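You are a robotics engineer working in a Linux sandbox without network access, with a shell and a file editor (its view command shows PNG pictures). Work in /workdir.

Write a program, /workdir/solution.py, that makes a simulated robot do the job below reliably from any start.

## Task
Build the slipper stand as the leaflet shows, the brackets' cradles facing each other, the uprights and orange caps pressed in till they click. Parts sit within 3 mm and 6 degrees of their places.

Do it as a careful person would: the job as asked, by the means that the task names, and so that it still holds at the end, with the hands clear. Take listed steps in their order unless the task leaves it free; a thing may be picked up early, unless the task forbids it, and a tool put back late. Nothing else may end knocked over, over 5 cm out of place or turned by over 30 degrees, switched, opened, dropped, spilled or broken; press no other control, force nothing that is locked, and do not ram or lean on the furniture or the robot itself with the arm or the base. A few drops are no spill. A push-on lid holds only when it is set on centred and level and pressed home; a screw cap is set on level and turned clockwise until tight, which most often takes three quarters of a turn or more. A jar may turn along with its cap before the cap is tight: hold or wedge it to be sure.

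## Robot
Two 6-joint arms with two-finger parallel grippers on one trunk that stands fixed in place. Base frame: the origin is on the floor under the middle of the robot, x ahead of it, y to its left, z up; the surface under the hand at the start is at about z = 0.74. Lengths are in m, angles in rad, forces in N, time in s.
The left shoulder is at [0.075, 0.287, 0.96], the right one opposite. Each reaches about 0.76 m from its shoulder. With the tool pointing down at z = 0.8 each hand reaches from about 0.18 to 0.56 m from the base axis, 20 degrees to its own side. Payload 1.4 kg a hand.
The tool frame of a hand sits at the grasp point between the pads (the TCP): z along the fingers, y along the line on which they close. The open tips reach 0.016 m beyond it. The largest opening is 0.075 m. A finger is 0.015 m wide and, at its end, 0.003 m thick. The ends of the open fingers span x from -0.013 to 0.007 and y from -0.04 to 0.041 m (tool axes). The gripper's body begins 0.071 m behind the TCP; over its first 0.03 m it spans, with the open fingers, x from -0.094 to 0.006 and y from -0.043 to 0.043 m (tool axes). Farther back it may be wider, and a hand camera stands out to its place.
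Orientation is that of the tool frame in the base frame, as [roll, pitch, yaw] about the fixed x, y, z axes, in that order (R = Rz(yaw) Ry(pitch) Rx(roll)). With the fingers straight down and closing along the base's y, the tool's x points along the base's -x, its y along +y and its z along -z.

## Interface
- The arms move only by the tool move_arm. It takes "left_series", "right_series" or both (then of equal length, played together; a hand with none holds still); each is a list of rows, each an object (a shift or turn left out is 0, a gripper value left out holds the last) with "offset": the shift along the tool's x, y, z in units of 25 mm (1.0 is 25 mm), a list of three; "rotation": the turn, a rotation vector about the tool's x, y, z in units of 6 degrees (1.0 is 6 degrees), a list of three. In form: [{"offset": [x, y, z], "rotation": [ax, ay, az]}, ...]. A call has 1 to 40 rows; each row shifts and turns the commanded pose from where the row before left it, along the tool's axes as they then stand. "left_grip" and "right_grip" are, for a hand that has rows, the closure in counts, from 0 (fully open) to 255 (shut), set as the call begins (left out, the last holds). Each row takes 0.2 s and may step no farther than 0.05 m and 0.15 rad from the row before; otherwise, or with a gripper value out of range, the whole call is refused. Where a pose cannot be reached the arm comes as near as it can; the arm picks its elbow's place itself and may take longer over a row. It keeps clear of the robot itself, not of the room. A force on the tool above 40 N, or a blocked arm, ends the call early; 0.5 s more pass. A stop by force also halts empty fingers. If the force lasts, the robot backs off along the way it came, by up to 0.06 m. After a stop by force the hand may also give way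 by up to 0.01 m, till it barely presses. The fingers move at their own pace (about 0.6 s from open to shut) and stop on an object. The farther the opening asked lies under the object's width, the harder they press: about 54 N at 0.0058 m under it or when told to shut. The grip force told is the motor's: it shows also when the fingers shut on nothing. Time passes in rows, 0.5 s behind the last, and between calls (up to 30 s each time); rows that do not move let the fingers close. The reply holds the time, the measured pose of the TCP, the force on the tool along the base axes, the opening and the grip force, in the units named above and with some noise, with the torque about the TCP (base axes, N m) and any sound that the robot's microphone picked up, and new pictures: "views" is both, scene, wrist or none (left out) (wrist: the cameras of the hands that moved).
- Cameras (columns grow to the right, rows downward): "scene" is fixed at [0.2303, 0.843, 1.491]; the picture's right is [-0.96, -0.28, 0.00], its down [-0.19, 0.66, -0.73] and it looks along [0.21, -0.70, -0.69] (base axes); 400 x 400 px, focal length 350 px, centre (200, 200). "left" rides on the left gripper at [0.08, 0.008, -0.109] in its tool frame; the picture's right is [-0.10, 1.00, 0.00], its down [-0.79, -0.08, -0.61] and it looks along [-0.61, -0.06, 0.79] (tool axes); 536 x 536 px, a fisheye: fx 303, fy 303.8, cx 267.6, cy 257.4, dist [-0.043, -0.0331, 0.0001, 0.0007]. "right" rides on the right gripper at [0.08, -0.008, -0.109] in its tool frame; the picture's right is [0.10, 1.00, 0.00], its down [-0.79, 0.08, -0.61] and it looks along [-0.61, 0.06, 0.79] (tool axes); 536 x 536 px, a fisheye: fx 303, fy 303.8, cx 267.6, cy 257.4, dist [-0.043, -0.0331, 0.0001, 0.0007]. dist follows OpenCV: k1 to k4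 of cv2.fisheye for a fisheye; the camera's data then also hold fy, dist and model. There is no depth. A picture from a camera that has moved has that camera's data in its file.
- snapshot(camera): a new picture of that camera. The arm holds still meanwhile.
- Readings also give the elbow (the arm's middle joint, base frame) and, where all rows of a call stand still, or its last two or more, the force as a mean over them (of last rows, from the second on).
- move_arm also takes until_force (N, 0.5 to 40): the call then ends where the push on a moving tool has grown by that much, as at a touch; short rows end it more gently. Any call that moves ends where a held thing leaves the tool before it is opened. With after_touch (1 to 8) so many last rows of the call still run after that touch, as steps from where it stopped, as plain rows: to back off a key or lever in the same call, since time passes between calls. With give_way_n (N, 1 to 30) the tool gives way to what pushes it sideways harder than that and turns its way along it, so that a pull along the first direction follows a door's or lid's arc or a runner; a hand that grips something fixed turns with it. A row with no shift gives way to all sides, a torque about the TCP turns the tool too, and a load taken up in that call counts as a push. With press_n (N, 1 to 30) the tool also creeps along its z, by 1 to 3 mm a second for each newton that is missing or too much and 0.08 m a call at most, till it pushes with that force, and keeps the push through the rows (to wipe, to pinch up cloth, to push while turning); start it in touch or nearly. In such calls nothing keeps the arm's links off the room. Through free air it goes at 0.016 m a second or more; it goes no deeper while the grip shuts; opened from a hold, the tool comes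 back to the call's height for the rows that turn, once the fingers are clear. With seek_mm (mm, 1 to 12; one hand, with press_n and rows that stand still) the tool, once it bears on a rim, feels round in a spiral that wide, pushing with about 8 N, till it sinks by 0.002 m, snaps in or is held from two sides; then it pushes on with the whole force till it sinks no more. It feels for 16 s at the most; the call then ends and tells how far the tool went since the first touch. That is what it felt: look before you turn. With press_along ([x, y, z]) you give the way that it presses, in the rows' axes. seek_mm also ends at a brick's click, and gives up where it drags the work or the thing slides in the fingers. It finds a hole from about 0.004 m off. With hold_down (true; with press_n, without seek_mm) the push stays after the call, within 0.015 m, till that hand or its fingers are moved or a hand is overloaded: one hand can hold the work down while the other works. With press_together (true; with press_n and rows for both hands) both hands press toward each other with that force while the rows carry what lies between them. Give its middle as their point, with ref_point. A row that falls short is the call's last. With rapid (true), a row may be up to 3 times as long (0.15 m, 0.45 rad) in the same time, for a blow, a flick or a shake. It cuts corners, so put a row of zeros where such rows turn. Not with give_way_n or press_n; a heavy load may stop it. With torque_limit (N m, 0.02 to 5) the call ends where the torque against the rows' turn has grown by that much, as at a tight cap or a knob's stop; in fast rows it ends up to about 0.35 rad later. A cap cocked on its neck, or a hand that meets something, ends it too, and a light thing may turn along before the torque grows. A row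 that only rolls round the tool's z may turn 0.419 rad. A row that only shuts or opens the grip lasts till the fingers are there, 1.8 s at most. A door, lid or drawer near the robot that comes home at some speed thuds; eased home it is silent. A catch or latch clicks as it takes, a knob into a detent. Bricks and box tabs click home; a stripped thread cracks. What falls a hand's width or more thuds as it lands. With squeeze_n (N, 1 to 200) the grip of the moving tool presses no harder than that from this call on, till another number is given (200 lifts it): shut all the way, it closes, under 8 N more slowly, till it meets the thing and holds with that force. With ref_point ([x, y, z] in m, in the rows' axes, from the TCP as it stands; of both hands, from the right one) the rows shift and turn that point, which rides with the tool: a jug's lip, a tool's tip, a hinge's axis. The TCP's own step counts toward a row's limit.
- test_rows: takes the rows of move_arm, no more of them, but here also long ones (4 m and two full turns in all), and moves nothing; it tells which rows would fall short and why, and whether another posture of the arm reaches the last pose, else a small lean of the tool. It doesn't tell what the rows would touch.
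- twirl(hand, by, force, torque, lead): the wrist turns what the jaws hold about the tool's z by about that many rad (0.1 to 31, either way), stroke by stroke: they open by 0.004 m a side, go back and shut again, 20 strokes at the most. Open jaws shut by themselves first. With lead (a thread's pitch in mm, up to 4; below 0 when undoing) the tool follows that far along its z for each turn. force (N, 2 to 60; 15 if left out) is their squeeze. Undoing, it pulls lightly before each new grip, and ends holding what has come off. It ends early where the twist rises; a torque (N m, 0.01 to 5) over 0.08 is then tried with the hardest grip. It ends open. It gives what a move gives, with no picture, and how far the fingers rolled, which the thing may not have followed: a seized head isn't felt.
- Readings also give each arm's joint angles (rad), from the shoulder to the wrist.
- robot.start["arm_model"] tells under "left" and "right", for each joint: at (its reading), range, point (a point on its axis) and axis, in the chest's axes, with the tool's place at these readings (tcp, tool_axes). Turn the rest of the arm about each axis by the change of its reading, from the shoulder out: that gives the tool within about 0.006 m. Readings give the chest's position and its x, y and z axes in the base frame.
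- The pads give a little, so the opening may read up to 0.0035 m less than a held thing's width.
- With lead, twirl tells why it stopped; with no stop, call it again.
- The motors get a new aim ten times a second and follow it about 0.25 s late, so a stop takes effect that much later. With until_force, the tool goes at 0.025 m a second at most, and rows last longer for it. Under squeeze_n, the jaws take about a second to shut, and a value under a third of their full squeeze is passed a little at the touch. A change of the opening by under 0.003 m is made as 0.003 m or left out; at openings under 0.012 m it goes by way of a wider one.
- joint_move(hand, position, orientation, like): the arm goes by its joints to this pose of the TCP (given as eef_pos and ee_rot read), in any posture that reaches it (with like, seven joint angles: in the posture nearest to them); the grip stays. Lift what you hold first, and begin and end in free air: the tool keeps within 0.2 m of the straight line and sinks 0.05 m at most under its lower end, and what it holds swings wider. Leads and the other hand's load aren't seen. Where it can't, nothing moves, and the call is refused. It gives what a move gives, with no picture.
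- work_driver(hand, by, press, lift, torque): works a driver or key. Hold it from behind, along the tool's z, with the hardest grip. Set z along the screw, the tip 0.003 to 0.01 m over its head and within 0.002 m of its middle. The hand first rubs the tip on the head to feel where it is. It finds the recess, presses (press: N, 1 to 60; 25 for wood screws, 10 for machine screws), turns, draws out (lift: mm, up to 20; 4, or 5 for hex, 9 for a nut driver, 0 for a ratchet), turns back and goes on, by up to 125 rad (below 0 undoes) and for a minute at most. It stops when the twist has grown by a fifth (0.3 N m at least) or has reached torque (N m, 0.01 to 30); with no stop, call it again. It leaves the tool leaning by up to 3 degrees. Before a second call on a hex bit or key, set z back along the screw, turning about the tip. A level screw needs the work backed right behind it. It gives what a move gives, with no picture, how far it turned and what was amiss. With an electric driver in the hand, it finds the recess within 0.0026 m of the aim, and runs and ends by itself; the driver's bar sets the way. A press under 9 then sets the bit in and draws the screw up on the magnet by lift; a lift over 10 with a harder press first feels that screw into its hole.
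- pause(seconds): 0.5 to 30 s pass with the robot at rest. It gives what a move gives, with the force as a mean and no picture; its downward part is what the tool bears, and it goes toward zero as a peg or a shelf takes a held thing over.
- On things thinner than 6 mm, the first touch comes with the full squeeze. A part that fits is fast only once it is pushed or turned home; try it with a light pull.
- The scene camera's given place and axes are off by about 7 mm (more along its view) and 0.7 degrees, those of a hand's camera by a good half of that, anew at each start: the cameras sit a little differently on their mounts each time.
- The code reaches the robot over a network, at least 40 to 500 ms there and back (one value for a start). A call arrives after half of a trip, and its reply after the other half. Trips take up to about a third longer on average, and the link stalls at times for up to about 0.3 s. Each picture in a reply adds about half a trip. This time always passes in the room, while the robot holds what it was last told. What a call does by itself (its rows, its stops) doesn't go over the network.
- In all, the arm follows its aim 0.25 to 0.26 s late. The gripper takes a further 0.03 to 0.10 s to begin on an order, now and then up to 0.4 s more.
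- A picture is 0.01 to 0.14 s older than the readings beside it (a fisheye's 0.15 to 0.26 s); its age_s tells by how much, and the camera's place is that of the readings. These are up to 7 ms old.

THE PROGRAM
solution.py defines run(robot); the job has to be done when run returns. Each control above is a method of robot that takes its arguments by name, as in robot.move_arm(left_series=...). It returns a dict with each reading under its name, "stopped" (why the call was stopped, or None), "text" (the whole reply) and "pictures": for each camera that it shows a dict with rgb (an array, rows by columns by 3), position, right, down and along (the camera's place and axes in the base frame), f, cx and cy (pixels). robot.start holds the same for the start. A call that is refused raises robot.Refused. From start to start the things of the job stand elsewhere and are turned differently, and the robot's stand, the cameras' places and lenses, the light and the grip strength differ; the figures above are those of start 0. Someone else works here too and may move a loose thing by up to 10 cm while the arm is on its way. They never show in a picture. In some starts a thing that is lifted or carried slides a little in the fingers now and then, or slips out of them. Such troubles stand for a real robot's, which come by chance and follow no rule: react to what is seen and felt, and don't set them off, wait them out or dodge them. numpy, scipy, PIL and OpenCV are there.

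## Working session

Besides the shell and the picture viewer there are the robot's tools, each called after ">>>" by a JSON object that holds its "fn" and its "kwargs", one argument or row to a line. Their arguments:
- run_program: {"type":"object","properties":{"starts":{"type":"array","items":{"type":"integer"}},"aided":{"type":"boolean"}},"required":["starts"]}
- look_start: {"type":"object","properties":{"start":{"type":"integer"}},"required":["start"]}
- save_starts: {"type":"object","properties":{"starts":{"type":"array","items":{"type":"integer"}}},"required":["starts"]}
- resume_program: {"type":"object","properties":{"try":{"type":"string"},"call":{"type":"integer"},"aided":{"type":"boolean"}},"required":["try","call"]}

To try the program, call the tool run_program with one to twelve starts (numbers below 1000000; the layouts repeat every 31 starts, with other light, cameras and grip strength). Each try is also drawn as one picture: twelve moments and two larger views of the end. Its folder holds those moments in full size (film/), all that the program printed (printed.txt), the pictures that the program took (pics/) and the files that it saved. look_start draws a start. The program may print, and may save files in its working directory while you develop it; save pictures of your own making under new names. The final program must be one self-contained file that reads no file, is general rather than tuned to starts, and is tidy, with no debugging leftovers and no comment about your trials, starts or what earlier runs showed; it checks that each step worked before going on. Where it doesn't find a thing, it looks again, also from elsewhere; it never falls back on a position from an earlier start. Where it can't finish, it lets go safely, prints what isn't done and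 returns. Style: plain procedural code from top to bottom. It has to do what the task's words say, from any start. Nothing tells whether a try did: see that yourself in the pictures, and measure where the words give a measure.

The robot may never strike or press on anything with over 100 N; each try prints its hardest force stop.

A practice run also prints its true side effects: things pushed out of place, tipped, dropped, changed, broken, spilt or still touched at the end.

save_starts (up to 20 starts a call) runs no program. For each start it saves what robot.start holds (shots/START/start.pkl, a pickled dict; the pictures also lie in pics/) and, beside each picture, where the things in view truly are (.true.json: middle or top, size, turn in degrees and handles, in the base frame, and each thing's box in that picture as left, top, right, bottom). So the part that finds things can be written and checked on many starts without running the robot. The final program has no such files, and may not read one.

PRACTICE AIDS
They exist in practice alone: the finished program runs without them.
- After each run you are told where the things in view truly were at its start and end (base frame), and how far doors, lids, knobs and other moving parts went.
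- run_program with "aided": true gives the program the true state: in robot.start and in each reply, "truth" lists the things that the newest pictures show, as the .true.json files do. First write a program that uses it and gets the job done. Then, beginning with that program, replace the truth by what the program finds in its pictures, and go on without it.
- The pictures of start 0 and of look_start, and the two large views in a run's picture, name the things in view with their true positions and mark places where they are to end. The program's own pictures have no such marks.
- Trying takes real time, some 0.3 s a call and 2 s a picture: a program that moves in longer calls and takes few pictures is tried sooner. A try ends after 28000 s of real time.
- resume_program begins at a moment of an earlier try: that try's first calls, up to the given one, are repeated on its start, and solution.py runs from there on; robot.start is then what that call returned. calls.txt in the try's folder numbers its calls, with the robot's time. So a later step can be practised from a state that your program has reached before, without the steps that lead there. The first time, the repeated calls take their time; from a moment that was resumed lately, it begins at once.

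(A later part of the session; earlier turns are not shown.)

```bash
cd /workdir && cat src/3_sight.py src/5_look.py
```

```text
# ---------------------------------------------------------------- sight

def new_view(picture):
    axes = np.c_[picture['right'], picture['down'], picture['along']]
    return dict(rgb=picture['rgb'].astype(np.float32), dist=picture.get('dist'),
                focal=np.array([picture['f'], picture.get('fy', picture['f'])]),
                centre=np.array([picture['cx'], picture['cy']]), hand=[],
                level=np.percentile(tones(picture['rgb'][::8, ::8])[0], 80),
                camera=pose(picture['position'], Rotation.from_matrix(axes).as_rotvec()))


def bulge(view, angle):
    return 1 + np.polyval(np.r_[view['dist'][::-1], 0], np.minimum(angle, 1.25) ** 2)


def project(view, points):
    """Pixels of points in the camera's frame."""
    if view['dist'] is None:
        return view['centre'] + view['focal'] * points[..., :2] / np.maximum(points[..., 2:], 1e-3)
    off = norm(points[..., :2], axis=-1, keepdims=True) + 1e-12
    angle = np.arctan2(off, points[..., 2:])
    return view['centre'] + view['focal'] * points[..., :2] * angle * bulge(view, angle) / off


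def rays(view, pixels):
    flat = (pixels - view['centre']) / view['focal']
    angle = seen = norm(flat, axis=-1, keepdims=True)
    for _ in range(6):
        angle = seen / bulge(view, angle)
    return np.concatenate([np.sin(angle) * unit(flat), np.cos(angle)], -1)


def in_picture(view, pixels, margin=5):
    inside = ((pixels > margin) & (pixels < np.array(view['rgb'].shape[1::-1]) - 1 - margin)).all(-1)
    return inside & (norm(pixels - view['centre'], axis=-1) < 0.955 * view['focal'][0] - margin)


def sample(image, pixels):
    flat = pixels.reshape(-1, 2).astype(np.float32)
    padded = np.vstack([flat, np.zeros((4096 - len(flat) % 4096, 2), np.float32)]).reshape(-1, 4096, 2)
    values = cv2.remap(image, padded, None, cv2.INTER_LINEAR, borderMode=cv2.BORDER_REPLICATE)
    return values.reshape((-1,) + image.shape[2:])[:len(flat)].reshape(pixels.shape[:-1] + image.shape[2:])


def faces(s, T):
    """The stuff of a solid's faces."""
    return np.where((s['stuff'] == PLASTIC) & (s['planes'][:, :3] @ T[2, :3] > 0.45), LIT, s['stuff'])


def cast(bodies, eye, ways):
    """How far rays from the eye get, and the stuff and the number of the body that they meet."""
    depth, stuff, which = np.full(len(ways), 9.0), np.zeros(len(ways), int), np.full(len(ways), -1)
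    for k, (shape, T) in enumerate(bodies):
        origin, local = (eye - T[:3, 3]) @ T[:3, :3], ways @ T[:3, :3]
        for s in shape:
            to = s['middle'] - origin
            gap = to @ to - s['radius'] ** 2
            near = np.flatnonzero(local @ to > (np.sqrt(gap) if gap > 0 else -9))
            height = s['planes'][:, :3] @ origin + s['planes'][:, 3]
            front = height > 0
            if len(near) and front.any():
                closing = -local[near] @ s['planes'][:, :3].T
                enter = height[front] / np.maximum(closing[:, front], 1e-9)
                leave = (height[~front] / np.minimum(closing[:, ~front], -1e-9)).min(1, initial=9)
                face, enter = enter.argmax(1), enter.max(1)
                hit = (enter < leave) & (enter < depth[near])
                depth[near[hit]], stuff[near[hit]], which[near[hit]] = enter[hit], faces(s, T)[front][face[hit]], k
    return depth, stuff, which


def outline(shape, T, eye, spacing):
    """Rows of place, outward direction, stuff and steepness, spaced by an angle along the outlines the eye sees."""
    origin, rows = (eye - T[:3, 3]) @ T[:3, :3], [np.zeros((0, 8))]
    for s in shape:
        seen = faces(s, T) * (s['planes'][:, :3] @ origin + s['planes'][:, 3] > 0)
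        edges = s['edges'][seen[s['edges'][:, 2]] != seen[s['edges'][:, 3]]]
        if not s['outlined'] or not len(edges):
            continue
        a, b = s['corners'][edges[:, 0]] - origin, s['corners'][edges[:, 1]] - origin
        span = np.r_[0, np.cumsum(norm(unit(a) - unit(b), axis=1))]
        along = np.interp(np.arange(spacing / 2, span[-1], spacing), span, np.arange(len(span)))
        e, share = along.astype(int), along[:, None] % 1
        share = share * norm(a[e], axis=1)[:, None] / (
            share * norm(a[e], axis=1)[:, None] + (1 - share) * norm(b[e], axis=1)[:, None])
        out = unit(np.cross(a, b))
        out *= np.sign(out @ (origin - s['middle']))[:, None]
        rows.append(np.c_[carry(T, origin + a[e] + share * (b - a)[e]), out[e] @ T[:3, :3].T,
                          np.full(len(e), s['stuff']), np.abs(unit(b - a)[e] @ T[2, :3])])
    return np.vstack(rows)


def expected_edges(view, bodies, use):
    """The visible outline points of the bodies numbered in use at which the stuff changes."""
    eye, to_camera = view['camera'][:3, 3], inv(view['camera'])
    rows = [outline(*bodies[k], eye, 4 / view['focal'][0]) for k in use]
    rows = np.c_[np.vstack(rows), np.repeat(use, [len(r) for r in rows])]
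    rows = rows[in_picture(view, project(view, carry(to_camera, rows[:, :3])))]
    way = unit(rows[:, :3] - eye)
    probes = [unit(way + step / view['focal'][0] * rows[:, 3:6]) for step in (0.5, 3, -0.5, -2)]
    depth, stuff, which = (a.reshape(4, -1) for a in cast(bodies, eye, np.vstack(probes)))
    far, crease = norm(rows[:, :3] - eye, axis=1), (stuff >= PLASTIC).all(0)
    plain = np.minimum(stuff, PLASTIC)
    stuff = np.where(crease, np.where(stuff == LIT, PLASTIC, HOLE), plain)
    dim = np.isin(stuff[0], BLACK + (HOLE,)) & np.isin(stuff[2], BLACK) | (stuff[0] == HAND) & (stuff[2] != ORANGE)
    keep = ((depth[0] > far - 0.003) & (depth[2] > far - 0.012) & (which[2] == rows[:, 8]) & (plain[2] == rows[:, 6])
            & (stuff[0] == stuff[1]) & (stuff[2] == stuff[3]) & (stuff[0] != stuff[2]) & (crease | ~dim))
    keep, pixels = np.flatnonzero(keep), project(view, carry(to_camera, rows[:, :3]))
    keep = np.delete(keep, KDTree(pixels[keep]).query_pairs(2.2, output_type='ndarray')[:, 1])
    points, out, way, pixels = rows[keep, :3], rows[keep, 3:6], way[keep], pixels[keep]
    along, across = (project(view, carry(to_camera, points + 1e-5 * d)) - pixels for d in (np.cross(way, out), out))
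    normal = unit(along[:, ::-1] * (1, -1))
    gain = (across * normal).sum(1)[:, None] / 1e-5
    return dict(points=points, pixels=pixels, normal=normal * np.sign(gain), slope=out * np.abs(gain),
                body=which[2, keep], inner=stuff[2, keep], outer=stuff[0, keep], steep=rows[keep, 7] > 0.7,
                crease=crease[keep])


def tones(rgb):
    """Log brightness, warmth (wood) and redness (the caps)."""
    total = rgb.sum(-1) + 40
    return np.log(total), (rgb[..., 0] - rgb[..., 2]) / total, (rgb[..., 0] - rgb[..., 1]) / total


def find_edges(view, edges, reach):
    """For each expected point the outward offset in pixels of an edge of the right kind, its weight, how much
    brighter its outside is, and how surely there had to be one: nothing dark shows against a dark ground, upright
    metal is dull, lying metal as white as the leaflet or as grey as the table, and creases depend on the light."""
    steps = np.arange(-reach - 3, reach + 3.01, 0.5)
    lines = edges['pixels'][:, None] + steps[:, None] * edges['normal'][:, None]
    beside = edges['normal'][:, None, ::-1] * (1, -1)
    colour = sum(sample(view['rgb'], lines + k * beside) for k in (-1, 0, 1)) / 3
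    sides = edges['inner'][:, None], edges['outer'][:, None]
    orange, hole, dark, wood, metal = ([np.isin(s, kinds) for s in sides]
                                       for kinds in (ORANGE, HOLE, BLACK, (WOOD, PEG), METAL))
    total = colour.sum(2, keepdims=True) + 40
    tint = colour / total * total.mean(1, keepdims=True) * 2 + 0.13 * total
    signal = np.where((metal[0] & wood[1])[..., None], tint, colour)
    rise = norm(signal[:, 4:] + signal[:, 3:-1] - signal[:, 1:-3] - signal[:, :-4], axis=2)[:, 3:-3] / 3
    inside, outside, steps = tones(colour[:, :-10]), tones(colour[:, 10:]), steps[5:-5]
    light, warm, red = (b - a for a, b in zip(inside, outside))
    on_wood = np.maximum(warm / 0.06, np.minimum(light / 0.5, outside[1] / 0.08) * metal[0])
    dull = metal[0] & dark[1] & edges['steep'][:, None]
    grey = metal[0] & (sides[1] == TABLE) & ~edges['steep'][:, None]
    kind = np.select(orange + hole + [dull, grey] + dark + [wood[0] & wood[1]] + wood,
                     [-red / 0.08, red / 0.08, light / 0.4, -light / 0.4, np.maximum(-light / 0.6, light / 1.2),
                      np.abs(light) / 0.15, light / 0.6, -light / 0.6, 1.5 * np.abs(light), -warm / 0.06, on_wood],
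                     np.abs(light) / 0.4)
    weight = np.clip(kind, 0, 1) * np.minimum(1, rise / (0.01 * np.exp(np.maximum(inside[0], outside[0])) + 2))
    peak = np.zeros(rise.shape, bool)
    peak[:, 1:-1] = (rise[:, 1:-1] >= rise[:, :-2]) & (rise[:, 1:-1] > rise[:, 2:])
    strongest = (rise * (weight > 0.3)).max(1, keepdims=True) + 1e-6
    score = weight * peak * np.sqrt(np.minimum(rise / strongest, 1)) * np.exp(-0.5 * (steps / reach) ** 2)
    row, k = np.arange(len(score)), np.clip(score.argmax(1), 1, len(steps) - 2)
    curve = np.minimum(rise[row, k - 1] - 2 * rise[row, k] + rise[row, k + 1], -1e-6)
    offset = steps[k] + 0.25 * np.clip((rise[row, k - 1] - rise[row, k + 1]) / curve, -1, 1)
    dusky = np.isin(edges['outer'], (TABLE, UNKNOWN)) & (outside[0][:, len(steps) // 2 + 2] < view['level'] - 0.9)
    faint = dark[0][:, 0] & dusky | dull[:, 0] | metal[0][:, 0] & (edges['outer'] == UNKNOWN)
    due = np.where(edges['crease'] | grey[:, 0], 0.5, ~faint)
    return offset, weight[row, k] * (score[row, k] > 0.25), np.tanh(light[row, k]), due


def shifted(pivot, six):
    return pivot @ twist(six) @ inv(pivot)


def fit(views, bodies, use, groups, reaches):
    """Moves groups of bodies till the outlines of the bodies in use lie on the pictures' edges.

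    A group is its members' numbers, a pivot and the covariance of a twist about that; later groups ride on
    earlier ones. Bright areas may look larger than they are, and bare metal thicker or thinner. Returns the
    twists, the first one's new covariance, and for each body how many outline points were expected and found."""
    size = 6 * len(groups)
    shift = np.zeros(size + len(groups) + 1)
    prior = block_diag(*[inv(doubt) for _, _, doubt in groups], np.eye(len(groups)) / 0.0003 ** 2, 4)
    for reach in reaches:
        moved, twists, rows = list(bodies), shift[:size].reshape(-1, 6), []
        for (members, pivot, _), six in list(zip(groups, twists))[::-1]:
            moved = [(s, shifted(pivot, six) @ T if k in members else T) for k, (s, T) in enumerate(moved)]
        for view in views:
            edges = expected_edges(view, moved + view['hand'], use)
            rows.append((edges['points'], edges['slope'], edges['body'], edges['inner'],
                         *find_edges(view, edges, reach)))
        points, slopes, body, stuff, offset, weight, glare, due = (np.concatenate(column) for column in zip(*rows))
        columns, swells = [], []
        for (members, pivot, _), six in zip(groups, twists):
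            slope = slopes @ pivot[:3, :3] * np.isin(body, members)[:, None]
            columns += [slope, np.cross(carry(inv(pivot), points) - six[:3], slope)]
            swells.append(norm(slope, axis=1) * (stuff == METAL))
        J = np.column_stack(columns + swells + [glare])
        wanted = offset + J[:, :size] @ shift[:size]
        for width in reach / np.array([1, 2, 3, 4, 4]):
            w = 0.25 * weight / (1 + ((wanted - J @ shift) / max(width, 0.7)) ** 2) ** 2
            information = J.T @ (w[:, None] * J) + prior
            shift = np.linalg.solve(information, J.T @ (w * wanted))
    found = (np.abs(wanted - J @ shift) < 1) & (weight > 0)
    return (shift[:size].reshape(-1, 6), inv(information)[:6, :6],
            np.bincount(body, np.maximum(due, found), len(bodies)), np.bincount(body, found, len(bodies)))


def spread(*sigmas):
    """A covariance from three or one sigmas for the place in mm, and three or one for the turn in degrees."""
    return np.diag(np.r_[np.broadcast_to(sigmas[0], 3) / 1000, np.broadcast_to(sigmas[1], 3) * DEG] ** 2)


def likeness(view, hidden):
    """Pictures of how dark and how wooden each pixel looks, weighted by, and with, a third that is 0 where hidden."""
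    light, warm, _ = tones(view['rgb'])
    level = np.exp(light - np.percentile(light[~hidden], 80))
    dark, wood = np.clip((0.55 - level) / 0.25, 0, 1), np.clip(warm / 0.1, 0, 1) * np.clip((level - 0.3) / 0.25, 0, 1)
    return (np.dstack([dark, wood, np.ones_like(dark)]) * ~hidden[..., None]).astype(np.float32)


def agreement(image, pixels, stuff):
    """For each set of pixels, the correlation of a likeness picture with the stuff expected there."""
    values = sample(image, pixels)
    weight = values[..., 2:] * ((pixels > 0) & (pixels < image.shape[0] - 1)).all(-1, keepdims=True)
    total = weight.sum(1, keepdims=True) + 1e-6
    seen = values[..., :2] / np.maximum(values[..., 2:], 1e-3)
    wanted = np.c_[np.isin(stuff, BLACK), np.isin(stuff, (WOOD, PEG, ORANGE))]
    a, b = (v - (v * weight).sum(1, keepdims=True) / total for v in (seen, wanted))
    return ((a * b * weight).sum(1) / np.sqrt((a * a * weight).sum(1) * (b * b * weight).sum(1) + 25)).mean(1)


# ---------------------------------------------------------------- looking

def scene_picture(reply):
    """The scene camera's view, and its likeness picture without the arms."""
    view = new_view(reply['pictures']['scene'])
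    hidden = np.zeros(view['rgb'].shape[:2], np.uint8)
    for arm in ARMS.values():
        F = frames(arm, arm['q'])
        line = [F[1][:3, 3], F[2][:3, 3], F[3][:3, 3], F[4][:3, 3], F[6][:3, 3] - 0.03 * F[6][:3, 2]]
        for point in carry(inv(view['camera']), np.vstack([np.linspace(a, b, 8) for a, b in zip(line, line[1:])])):
            if point[2] > 0.1:
                radius = int(0.065 * view['focal'][0] / point[2])
                cv2.circle(hidden, project(view, point).astype(int).tolist(), radius, 1, -1)
    return view, likeness(view, hidden > 0)


def find_board(view, image):
    """The board's pose in the base frame, from the scene camera, and how well it agrees with the picture."""
    best = np.array([0.45, 0.06, 0])
    for step, counts, blur in ((0.02, (9, 12, 3), 3), (0.005, (4, 4, 4), 1.5)):
        eye = carry(inv(pose((best[0], best[1], 0.752), Z * best[2])), [view['camera'][:3, 3]])[0]
        ways = unit(grid(np.arange(-0.2, 0.22, 0.018), np.arange(-0.48, 0.5, 0.018), [0]) - eye)
        depth, stuff, _ = cast([(BOARD, np.eye(4)), (SHAPES['bottom'], pose(STAND_X * X))], eye, ways)
        tries = best + grid(*(np.arange(-n, n + 1) for n in counts)) * (step, step, 3 * step)
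        boards = pose(tries * (1, 1, 0) + 0.752 * Z, tries * Z)
        pixels = project(view, carry(inv(view['camera']) @ boards, eye + np.minimum(depth, 1.5)[:, None] * ways))
        scores = agreement(cv2.GaussianBlur(image, (0, 0), blur), pixels, stuff)
        best = tries[scores.argmax()]
    return boards[scores.argmax()], scores.max()


def new_part(kind, T=None):
    """A part has a pose (None while it is lost) or an arm that holds it. What stands on the bottom rides with it.
    A fresh part has been made sure of; a firm one sits in a holder and serves as a landmark."""
    PARTS.append(dict(kind=kind, number=len(PARTS) + 1, pose=T, arm=None, hold=None, taken=None, rides=kind == 'bottom',
                      done=kind == 'bottom', fresh=T is not None, firm=T is not None, clicked=False, doubted=False,
                      seen=(0, 0), last=np.array([0, -0.33, 0]), ghost=None, searches=0, losses=0, presses=0, stops=[]))


def place_of(part):
    return part['pose'] if part['arm'] is None else tool_of(part['arm']) @ part['hold']


def hand_bodies(arm):
    T = tool_of(arm)
    return [(FINGERS[side], T @ pose(Y * side * arm['width'] / 2)) for side in (-1, 1)] + [(PALM, T)]


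def known_bodies():
    """The board and the parts by their numbers; lost ones have no shape."""
    return [(BOARD, np.eye(4))] + [([], np.eye(4)) if p['pose'] is None else (SHAPES[p['kind']], place_of(p))
                                   for p in PARTS]


def measure_mount(arm, view):
    """Learns from the outlines of the fingers how the camera sits on the hand."""
    def mount(errors):
        return twist(errors[..., 12:18])

    view['camera'], doubt = camera_of(arm, arm['q']), doubt_of(arm, mount, arm['doubt'])
    reaches = (20, 14, 10, 6, 4, 3) if doubt[2, 2] > 0.002 ** 2 else (6, 4, 3)
    twists, after, _, found = fit([view], hand_bodies(arm), [0, 1], [([0, 1, 2], view['camera'], doubt)], reaches)
    if found.sum() > 60:
        learn(arm, mount, untwist(inv(twist(twists[0]))), doubt, after)
        arm['mount_checks'] += 1


def rough_match(view, bodies, own, pivot, doubt):
    """The twist of the bodies about a pivot with which the picture's dark and wooden areas agree best."""
    pixels = grid(np.arange(4, 536, 7.), np.arange(4, 536, 7.))
    ways, camera = rays(view, pixels), view['camera']
    hidden = (cast(own, camera[:3, 3], ways @ camera[:3, :3].T)[1] > 0) | ~in_picture(view, pixels)
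    hidden = cv2.dilate(hidden.reshape(76, 76).T.astype(np.uint8), np.ones((3, 3), np.uint8))
    image = likeness(view, cv2.resize(hidden, view['rgb'].shape[1::-1], interpolation=cv2.INTER_NEAREST) > 0)
    best, scatter = np.zeros(6), doubt
    for blur in (6, 4, 2.5, 1.5):
        eye, blurred = inv(shifted(pivot, best)) @ camera, cv2.GaussianBlur(image, (0, 0), blur)
        ways = rays(view, RANDOM.uniform(0, 536, (2500, 2))) @ eye[:3, :3].T
        depth, stuff, _ = cast(bodies, eye[:3, 3], ways)
        points, stuff = carry(inv(pivot), eye[:3, 3] + depth[:, None] * ways)[stuff > 0], stuff[stuff > 0]
        for _ in range(3):
            tries = RANDOM.multivariate_normal(best, scatter, 120)
            scores = agreement(blurred, project(view, carry(inv(camera) @ pivot @ twist(tries), points)), stuff)
            elite = tries[np.argsort(scores - 0.001 * (tries @ inv(doubt) * tries).sum(1))[-20:]]
            best, scatter = elite.mean(0), 0.3 * scatter + 1.1 * np.cov(elite.T)
    return best


def leeway(part):
    """The pivot and the covariance of the small moves that a part may have made. A held one may sag."""
    if part['arm'] is not None:
        tool = tool_of(part['arm'])
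        lever, down = norm((place_of(part) - tool)[:2, 3]), tool[2, :3] * (1, 0, 1)
        doubt = spread((0.5, 0.8, 0.5), (0.6, 0.25 + 12 * lever + (part['kind'] == 'bracket'), 0.6))
        return tool, doubt + np.pad(np.outer(down, down), (0, 3)) * 0.0015 ** 2
    T = part['pose']
    if part['kind'] == 'bottom':
        return T, spread((0.5, 0.5, 0.01), (0.003, 0.003, 0.15))
    if part['kind'] == 'tube' and T[2, 2] > 0.9:
        return pose(T[:3, 3] - 0.065 * T[:3, 2]), spread((0.6, 0.6, 0.6 if part['firm'] else 3), (0.7, 0.7, 0.01))
    if part['kind'] == 'rod' and (part['rides'] or part['firm']):
        return pose(T[:3, 3]), spread((1, 1, 0.3), (0.1, 0.1, 0.3))
    if part['kind'] == 'bracket' and part['rides']:
        return T, spread((0.7, 0.7, 3), (0.5, 1.5, 0.3))
    return pose(T[:3, 3]), spread(1.5, 1) if part['rides'] else spread((3, 3, 0.5), (0.5, 0.5, 2))


def tried(part, T, pivot, doubt, views, reaches):
    """Fits a part to the views from a pose. Returns a score, the pose, and the outline points expected and found."""
    bodies, number = known_bodies(), part['number']
    bodies[number] = SHAPES[part['kind']], T
    twists, _, count, found = fit(views, bodies, [number], [([number], pivot, doubt)], reaches)
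    T = shifted(pivot, twists[0]) @ T
    corners = carry(T, np.vstack([s['corners'] for s in SHAPES[part['kind']]]))
    sunk = -clearance(np.pad(corners, ((0, 0), (0, 1)))[None], [(BOARD[:1] + ROOM[:1], np.eye(4))])[0][0]
    return found[number] - (0.55 + 100 * max(sunk - 0.002, 0)) * count[number], T, (count[number], found[number])


def is_missing(part):
    count, found = part['seen']
    return count > 12 and found < 0.5 * count


def stand_seen():
    """How many outline points of the stand, as far as it is built, were last expected and found."""
    return np.sum([p['seen'] for p in PARTS if p['rides'] and p['firm']], 0)


def locate(arm, view, watched=()):
    """Finds where the camera truly is, and with it the stand, the watched parts and what the hand holds.

    Till the picture agrees well with what is known, it searches ever wider."""
    def camera(errors):
        return camera_of(arm, arm['q'], errors)

    if arm['held'] is not None:
        arm['held']['hold'] = arm['held']['taken']
    view['camera'], view['hand'], bodies = camera(arm['errors']), hand_bodies(arm), known_bodies()
    world = [0] + [p['number'] for p in PARTS if p['arm'] is None]
    known = [0] + [p['number'] for p in PARTS if p['firm']]
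    watched = [p for p in PARTS if p['arm'] is arm or any(p is w for w in watched) and p['pose'] is not None]
    groups = [([p['number'] for p in PARTS if p['rides']], *leeway(PARTS[0]))]
    groups += [([p['number']], *leeway(p)) for p in watched]
    use = sorted(set(known + [p['number'] for p in watched]))
    new, best = not arm['located'], (0,)
    for scale, enough in ((1, 0.9), (3, 0.78), (4, 0.72), (5, 0.7), (10, 0))[2 * new:]:
        widened = arm['doubt'] + (scale - 1) ** 2 / 250 * FIRST_DOUBT * (np.arange(24) < 12)
        doubt, rough = doubt_of(arm, camera, widened), np.zeros(6)
        if scale > 3:
            own = [b for k, b in enumerate(bodies) if k not in world] + view['hand']
            rough = rough_match(view, [bodies[k] for k in world], own, view['camera'], doubt)
        turn = shifted(view['camera'], rough)
        moved = [(s, turn @ T if k in world else T) for k, (s, T) in enumerate(bodies)]
        pivots = [(members, turn @ pivot if members[0] in world else pivot, c * (scale ** 2 if members[0] == 1 else 1))
                  for members, pivot, c in groups]
        twists, after, count, found = fit([view], moved, use, [(world, view['camera'], doubt)] + pivots,
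                                          (16, 12, 9, 7, 5, 3, 2.5)[0 if scale in (3, 5) else 3:])
        share = found[known].sum() / max(count[known].sum(), 80)
        if share > best[0] + 0.01 * scale:
            best = share, widened, twist(twists[0]) @ twist(rough), doubt, after, twists[1:], count, found
        if best[0] > enough:
            break
    if best[0] < (0.68 if new else 0.55):
        return False
    _, arm['doubt'], move, doubt, after, twists, count, found = best
    learn(arm, camera, untwist(inv(move)), doubt, after)
    view['camera'], view['hand'], arm['located'] = camera(arm['errors']), hand_bodies(arm), True
    for (members, pivot, _), six in list(zip(groups, twists))[::-1]:
        for part in (PARTS[k - 1] for k in members):
            part['seen'] = count[part['number']], found[part['number']]
            if found[members].sum() > 0.45 * count[members].sum():
                key, move = ('pose', shifted(pivot, six)) if part['arm'] is None else ('hold', twist(six))
                part[key] = move @ part[key]
    return True


def follow_slip(part, view):
    """A held part that isn't seen well where it was taken may have slid or swung in the fingers."""
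    count, found = part['seen']
    if found < 0.75 * count:
        tool, doubt = leeway(part)
        doubt, T = 4 * doubt + spread((1.5, 0.1, 1.5), (0.5, 2, 0.5)), tool @ part['taken']
        score, T, seen = max((tried(part, pose(-drop * Z) @ T, tool, doubt, [view], reaches) for drop in (0, 0.005)
                              for reaches in ((10, 7, 5, 3, 2.5), (24, 17, 12, 8, 5, 3, 2.5))), key=first)
        if score > max(found - 0.45 * count + 2, 0.1 * seen[0]):
            part.update(hold=inv(tool) @ T, taken=inv(tool) @ T, seen=seen)


def follow_stand(arm, view, watched):
    """A stand that isn't seen where it was may have been pushed; says whether the view found it elsewhere."""
    riders, bodies, start = [p for p in PARTS if p['rides']], known_bodies(), PARTS[0]['pose']
    numbers, places = [p['number'] for p in riders], [p['pose'] for p in riders]
    own = view['hand'] + [bodies[p['number']] for p in PARTS if p['arm'] is arm]
    ground = [box((-0.17, 0.17), (-0.23, 0.23), (TABLE_TOP, 0), WOOD)]
    for distance in (15, 30, 50, 50):
        doubt = spread((distance, distance, 0.01), (0.003, 0.003, distance / 5))
        rough = shifted(start, rough_match(view, [bodies[k] for k in numbers] + [(ground, start)], own, start, doubt))
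        moved = [(s, rough @ T if k in numbers else T) for k, (s, T) in enumerate(bodies)]
        twists, _, count, found = fit([view], moved, numbers, [(numbers, rough @ start, doubt / 25)],
                                      (16, 12, 9, 7, 5, 3))
        if found.sum() > max(0.55 * count.sum(), 30):
            for part, T in zip(riders, places):
                part['pose'] = shifted(rough @ start, twists[0]) @ rough @ T
            if locate(arm, view, watched) and stand_seen()[1] > max(0.68 * stand_seen()[0], 40):
                return True
    for part, T in zip(riders, places):
        part['pose'] = T
    return False


def look(arm, *watched):
    view = new_view(arm['robot'].snapshot(camera=arm['hand'])['pictures'][arm['hand']])
    arm['doubt'] = arm['doubt'] + np.diag(np.pad(BACKLASH, (18, 0)) ** 2 / 4)
    if arm['held'] is None and arm['mount_checks'] < 3 and arm['width'] < 0.04:
        measure_mount(arm, view)
    view['sure'] = locate(arm, view, watched)
    view['stand'] = view['sure'] and stand_seen()[1] > 0.5 * (stand_seen()[0] - 20)
    if arm['located'] and not view['stand'] and follow_stand(arm, view, watched):
        view.update(sure=True, stand=True)
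    if view['sure'] and arm['held'] is not None:
        follow_slip(arm['held'], view)
    return view
```

```bash
cd /workdir && cat src/4_arm.py
```

```text
# ---------------------------------------------------------------- arms

JOINTS = [0, 1, 3, 4, 5, 6]
AXES = np.array([Z, Y, Y, Y, X, Z])
UPRIGHT = np.array([0, 0, 0, 0, 0, np.pi / 2, 0])
FRICTION = np.array([9, 26, 19, 23, 18, 13]) / 1000
PLAY = np.array([3.1, 0.5, 0, 0.3, 1.3, 0.7]) / 1000
JERK = np.array([1.5, 2, 2.7, 3, 1.8, 1.8]) / 1000
SUBSETS = grid(*[(0, 1)] * 6)
STIFFNESS = np.array([80, 80, 80, 10, 10, 10])
BACKLASH = np.array([2, 3, 3, 4, 4, 4]) / 1000
FIRST_DOUBT = np.diag(np.r_[0.018, 0.018, 0.008, 0.01, 0.01, 0.025, 0.015, 0.012, 0.012, 0.045, 0.025, 0.04,
                            0.0025, 0.0025, 0.005, [0.006] * 3, BACKLASH] ** 2)
FULL_OPENING = 0.075


def read_pose(reply, hand):
    return pose(reply[hand + '_eef_pos'], Rotation.from_euler('xyz', reply[hand + '_ee_rot']).as_rotvec())


def new_arm(robot, hand):
    """An arm's state. Its joint angles count from the posture in which it points straight up.

    errors holds how the truth differs from the readings: the base's pose, the joints' zeros, the
    camera's mount and the joints' backlash of the moment."""
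    start, model = robot.start, robot.start['arm_model'][hand]
    chest = np.eye(4)
    chest[:3] = np.c_[np.transpose(start['chest axes']), start['chest position']]
    T, points, signs = chest, [], []
    for j, axis in zip(JOINTS, AXES):
        point, way = np.array(model['point'][j]), unit(np.array(model['axis'][j]))
        points.append(carry(T, [point])[0])
        signs.append(np.sign(T[:3, :3] @ way @ axis))
        T = T @ pose(point) @ spin(way, UPRIGHT[j] - model['at'][j]) @ pose(-point)
    points[0][2] = points[1][2]
    points[4] = points[5] = np.array([points[3][0], points[3][1], points[4][2]])
    links = np.diff(np.vstack([[0, 0, 0], *points, carry(T, [model['tcp']])]), axis=0)
    links[1:, 1] = 0
    tool = read_pose(start, hand)
    arm = dict(robot=robot, hand=hand, links=links, signs=signs, board=np.eye(4), command=tool, held=None, parked=False,
               limits=np.sort((np.array(model['range']) - UPRIGHT[:, None])[JOINTS] * np.c_[signs], axis=1),
               mount=inv(tool) @ new_view(start['pictures'][hand])['camera'], errors=np.zeros(24),
               doubt=FIRST_DOUBT, located=False, lag=np.array([-FRICTION, FRICTION]), sense=np.zeros(6), grip=0,
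               mount_checks=0, heard='', failures=[], in_step=True)
    arm['q'] = arm['aim'] = joints(arm, tool)
    take_reply(arm, start)
    return arm


def frames(arm, q):
    """The frames of the six joints and the tool as the readings have them, in the base frame."""
    out = [np.eye(4)]
    for j, axis in enumerate(AXES):
        out.append(out[-1] @ pose(arm['links'][j], q[..., j, None] * axis))
    return out[1:] + [out[-1] @ pose(arm['links'][6])]


def joints(arm, T):
    """The inverse of frames."""
    links = arm['links']
    wrist = T[..., :3, 3] - T[..., :3, :3] @ links[6] - links[0]
    swing = np.arctan2(wrist[..., 1], wrist[..., 0])
    R = spin(Z, -swing) @ T
    pitch = np.arctan2(R[..., 0, 2], R[..., 2, 2]) % (2 * np.pi)
    out = norm(wrist[..., :2], axis=-1) - links[1, 0] - links[4, 2] * np.sin(pitch)
    up = wrist[..., 2] - links[4, 2] * np.cos(pitch)
    a, b = norm(links[2]), norm(links[3])
    bend = np.arccos(np.clip((out ** 2 + up ** 2 - a * a - b * b) / (2 * a * b), -1, 1))
    shoulder = np.arctan2(out, up) - np.arctan2(b * np.sin(bend), a + b * np.cos(bend))
    elbow = bend - np.arctan2(links[3, 0], links[3, 2])
    return np.stack([swing, shoulder, elbow, pitch - shoulder - elbow, -np.arcsin(np.clip(R[..., 1, 2], -1, 1)),
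                     np.arctan2(R[..., 1, 0], R[..., 1, 1])], -1)


def base_of(arm, errors=None):
    """The base frame's true pose on the board."""
    return twist((arm['errors'] if errors is None else errors)[..., :6]) @ inv(arm['board'])


def true_frames(arm, q, errors=None):
    errors = arm['errors'] if errors is None else errors
    return [base_of(arm, errors) @ T for T in frames(arm, q + errors[..., 6:12] + errors[..., 18:])]


def tool_of(arm, q=None):
    return true_frames(arm, arm['q'] if q is None else q)[6]


def joints_for(arm, T):
    """The readings at which the tool truly has this pose."""
    return joints(arm, inv(base_of(arm)) @ T) - arm['errors'][6:12] - arm['errors'][18:]


def camera_of(arm, q, errors=None):
    errors = arm['errors'] if errors is None else errors
    return true_frames(arm, q, errors)[6] @ arm['mount'] @ twist(errors[..., 12:18])


def jacobian(arm, q, point):
    F = np.array(true_frames(arm, q)[:6])
    axes = np.einsum('jab,jb->ja', F[:, :3, :3], AXES)
    return np.c_[np.cross(axes, point - F[:, :3, 3]), axes].T


def learn(arm, measure, shift, before, after):
    """Takes a measured twist of a pose that depends on the arm's errors into these errors."""
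    now = measure(arm['errors'])
    J = untwist(inv(now) @ measure(arm['errors'] + 1e-5 * np.eye(24))).T / 1e-5
    gain = arm['doubt'] @ J.T @ inv(before)
    for _ in range(3):
        arm['errors'] = arm['errors'] + gain @ untwist(inv(measure(arm['errors'])) @ now @ twist(shift))
    arm['doubt'] = arm['doubt'] - gain @ (before - after) @ gain.T


def doubt_of(arm, measure, doubt):
    J = untwist(inv(measure(arm['errors'])) @ measure(arm['errors'] + 1e-5 * np.eye(24))).T / 1e-5
    return J @ doubt @ J.T


def heard_in(reply):
    return ' '.join(line for line in reply['text'].splitlines() if 'heard' in line)


def read_joints(arm, reply):
    """The motors' angles that agree best with the pose and the joint angles in the reply."""
    told = (np.array(reply[arm['hand'] + '_joint angles']) - UPRIGHT)[JOINTS] * arm['signs']
    q = joints(arm, read_pose(reply, arm['hand']))
    if np.abs(q - told).max() > 0.2:
        return told
    J = jacobian(arm, q, tool_of(arm, q)[:3, 3]) * np.c_[[3, 3, 3, 1, 1, 1]]
    return q + np.linalg.solve(J.T @ J + np.eye(6), told - q)


def take_reply(arm, reply):
    """Notes the readings. The links trail the motors a little, and what was known of the backlash fades on the way."""
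    hand, arm['motors'] = arm['hand'], read_joints(arm, reply)
    lag = (arm['aim'] - arm['motors']) * (not reply['stopped'])
    q = arm['motors'] - PLAY * np.tanh(lag / 0.005) - 0.05 * np.clip(lag, -0.15, 0.15)
    kept = np.r_[np.ones(18), np.full(6, np.exp(-norm(q - arm['q']) / 0.4))]
    arm.update(q=q, errors=arm['errors'] * kept, width=reply[hand + '_grip_width'], stopped=reply['stopped'],
               doubt=arm['doubt'] * np.outer(kept, kept) + np.diag(np.pad(BACKLASH, (18, 0)) ** 2 * (1 - kept ** 2)),
               text=reply['text'], heard=arm['heard'] + heard_in(reply),
               angles=[float(angle) for angle in reply[hand + '_joint angles']])


def resync(arm):
    """Makes the commanded pose a known one again after a call that ended early or fell short.
    Such a call resets the other arm's commanded pose as well."""
    for other in ARMS.values():
        other['in_step'] = other is arm
    T = frames(arm, arm['motors'])[6]
    arm.update(command=T, aim=arm['motors'])
    try:
        take_reply(arm, arm['robot'].joint_move(hand=arm['hand'], position=T[:3, 3].tolist(), like=arm['angles'],
                                                orientation=Rotation.from_matrix(T[:3, :3]).as_euler('xyz').tolist()))
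    except arm['robot'].Refused:
        arm['parked'] = False


def send(arm, aims, opening=None):
    """Commands a series of joint angles, one or more rows each, and the fingers' opening."""
    if not arm['in_step']:
        resync(arm)
    hand, series = arm['hand'], [arm['aim']]
    for aim in aims:
        step = untwist(inv(frames(arm, series[-1])[6]) @ frames(arm, aim)[6])
        count = int(max(norm(step[:3]) / 0.045, norm(step[3:]) / 0.14)) + 1
        series += list(np.linspace(series[-1], aim, count + 1)[1:])
    if opening is not None:
        arm['grip'] = int(round(255 * (1 - np.clip(opening / FULL_OPENING, 0, 1))))
    for k in range(1, len(series), 40):
        poses = frames(arm, np.array(series[k:k + 40]))[6]
        steps = untwist(inv(np.concatenate([[arm['command']], poses[:-1]])) @ poses)
        rows = [{'offset': (s[:3] / 0.025).tolist(), 'rotation': (s[3:] / (6 * DEG)).tolist()} for s in steps]
        try:
            reply = arm['robot'].move_arm(**{hand + '_series': rows, hand + '_grip': arm['grip']})
        except arm['robot'].Refused:
            return False
        arm.update(command=poses[-1], aim=series[k + len(poses) - 1], parked=False)
        take_reply(arm, reply)
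        if arm['stopped'] or 'out of reach' in arm['text']:
            resync(arm)
            return False
    return True


def lag_of(arm, sense):
    """How far the command has to lead joints that move in this sense (-1 to 1)."""
    return arm['lag'].mean(0) + sense * (arm['lag'][1] - arm['lag'][0]) / 2


def follow(arm, path, opening=None):
    """Moves through joint angles, leading each joint by its friction, which it learns on the way."""
    aims, last, run = [], arm['q'], np.zeros(6)
    for q in path:
        arm['sense'] = np.clip(arm['sense'] + (q - last) / 0.003, -1, 1)
        run = np.where(run * (q - last) < 0, 0, run) + q - last
        aims.append(q + lag_of(arm, arm['sense']))
        last = q
    if not send(arm, aims + aims[-1:], opening):
        return False
    lag = arm['aim'] - arm['q']
    if np.abs(lag).max() > 0.13:
        resync(arm)
        return False
    for j in np.flatnonzero((np.abs(run) > 0.02) & (np.abs(lag) < 2 * FRICTION + 0.01)):
        arm['lag'][int(run[j] > 0), j] += 0.5 * (lag[j] - arm['lag'][int(run[j] > 0), j])
    return True


def eased(corners, counts):
    """Rows along a broken line in joint space that start and end gently; counts are the legs' lengths in rows."""
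    marks = np.r_[0, np.cumsum(counts) + 1e-6 * np.arange(1, len(counts) + 1)]
    t = np.linspace(0, 1, int(np.ceil(1.3 * marks[-1])) + 2)[1:]
    t = (t - 0.6 * np.sin(2 * np.pi * t) / (2 * np.pi)) * marks[-1]
    return np.array([np.interp(t, marks, column) for column in np.transpose(corners)]).T


def glide(arm, goal, pace=0.012, opening=None):
    """Moves the tool in a straight line, by about pace a row."""
    now = tool_of(arm)
    step = untwist(inv(now) @ goal)
    count = max(norm(step[:3]) / pace, norm(step[3:]) / (4 * pace))
    return follow(arm, joints_for(arm, now @ twist(eased([np.zeros(6), step], [count]))), opening)


def miss_of(arm, goal, point):
    """How far a point on the tool is from where it would be with the tool at the goal, and the turn that is missing."""
    now = tool_of(arm)
    return np.r_[(carry(goal, [point]) - carry(now, [point]))[0], untwist(goal @ inv(now))[3:]]


def nudge(arm, miss, point, slack):
    """One small correction. Each joint that moves adds a jerk of its own, so only those that pay take part."""
    J = jacobian(arm, arm['q'], carry(tool_of(arm), [point])[0]) / slack[:, None]
    some = J * SUBSETS[:, None]
    damped = np.swapaxes(some, 1, 2) @ some + 40 ** 2 * np.eye(6)
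    steps = np.linalg.solve(damped, (miss / slack @ some)[..., None])[..., 0]
    jerks = (JERK * np.where(steps * arm['sense'] < 0, 1.3, 1) * SUBSETS + 0.15 * np.abs(steps)) * norm(J, axis=0)
    step = steps[(((steps @ J.T - miss / slack) ** 2 + 0.5 * jerks ** 2).sum(1)[1:]).argmin() + 1]
    sense, lag = np.sign(step), arm['aim'] - arm['q']
    lead = np.where(sense * lag > 0.75 * sense * lag_of(arm, sense), lag, 0.85 * lag_of(arm, sense))
    arm['sense'] = np.where(sense == 0, arm['sense'], sense)
    return send(arm, [np.where(sense == 0, arm['aim'], arm['q'] + step + lead)])


def is_pressing(arm):
    """Whether a joint trails its command by more than friction explains."""
    return np.abs(arm['aim'] - arm['q']).max() > 0.085


def settle(arm, goal, point, slack, tries=6):
    """Corrects the tool's pose by the readings till it is within the slack (place of the point, turn)."""
    for _ in range(tries):
        miss = miss_of(arm, goal, point)
        if (np.abs(miss) < slack).all() or is_pressing(arm):
            break
        nudge(arm, miss, point, slack)
```

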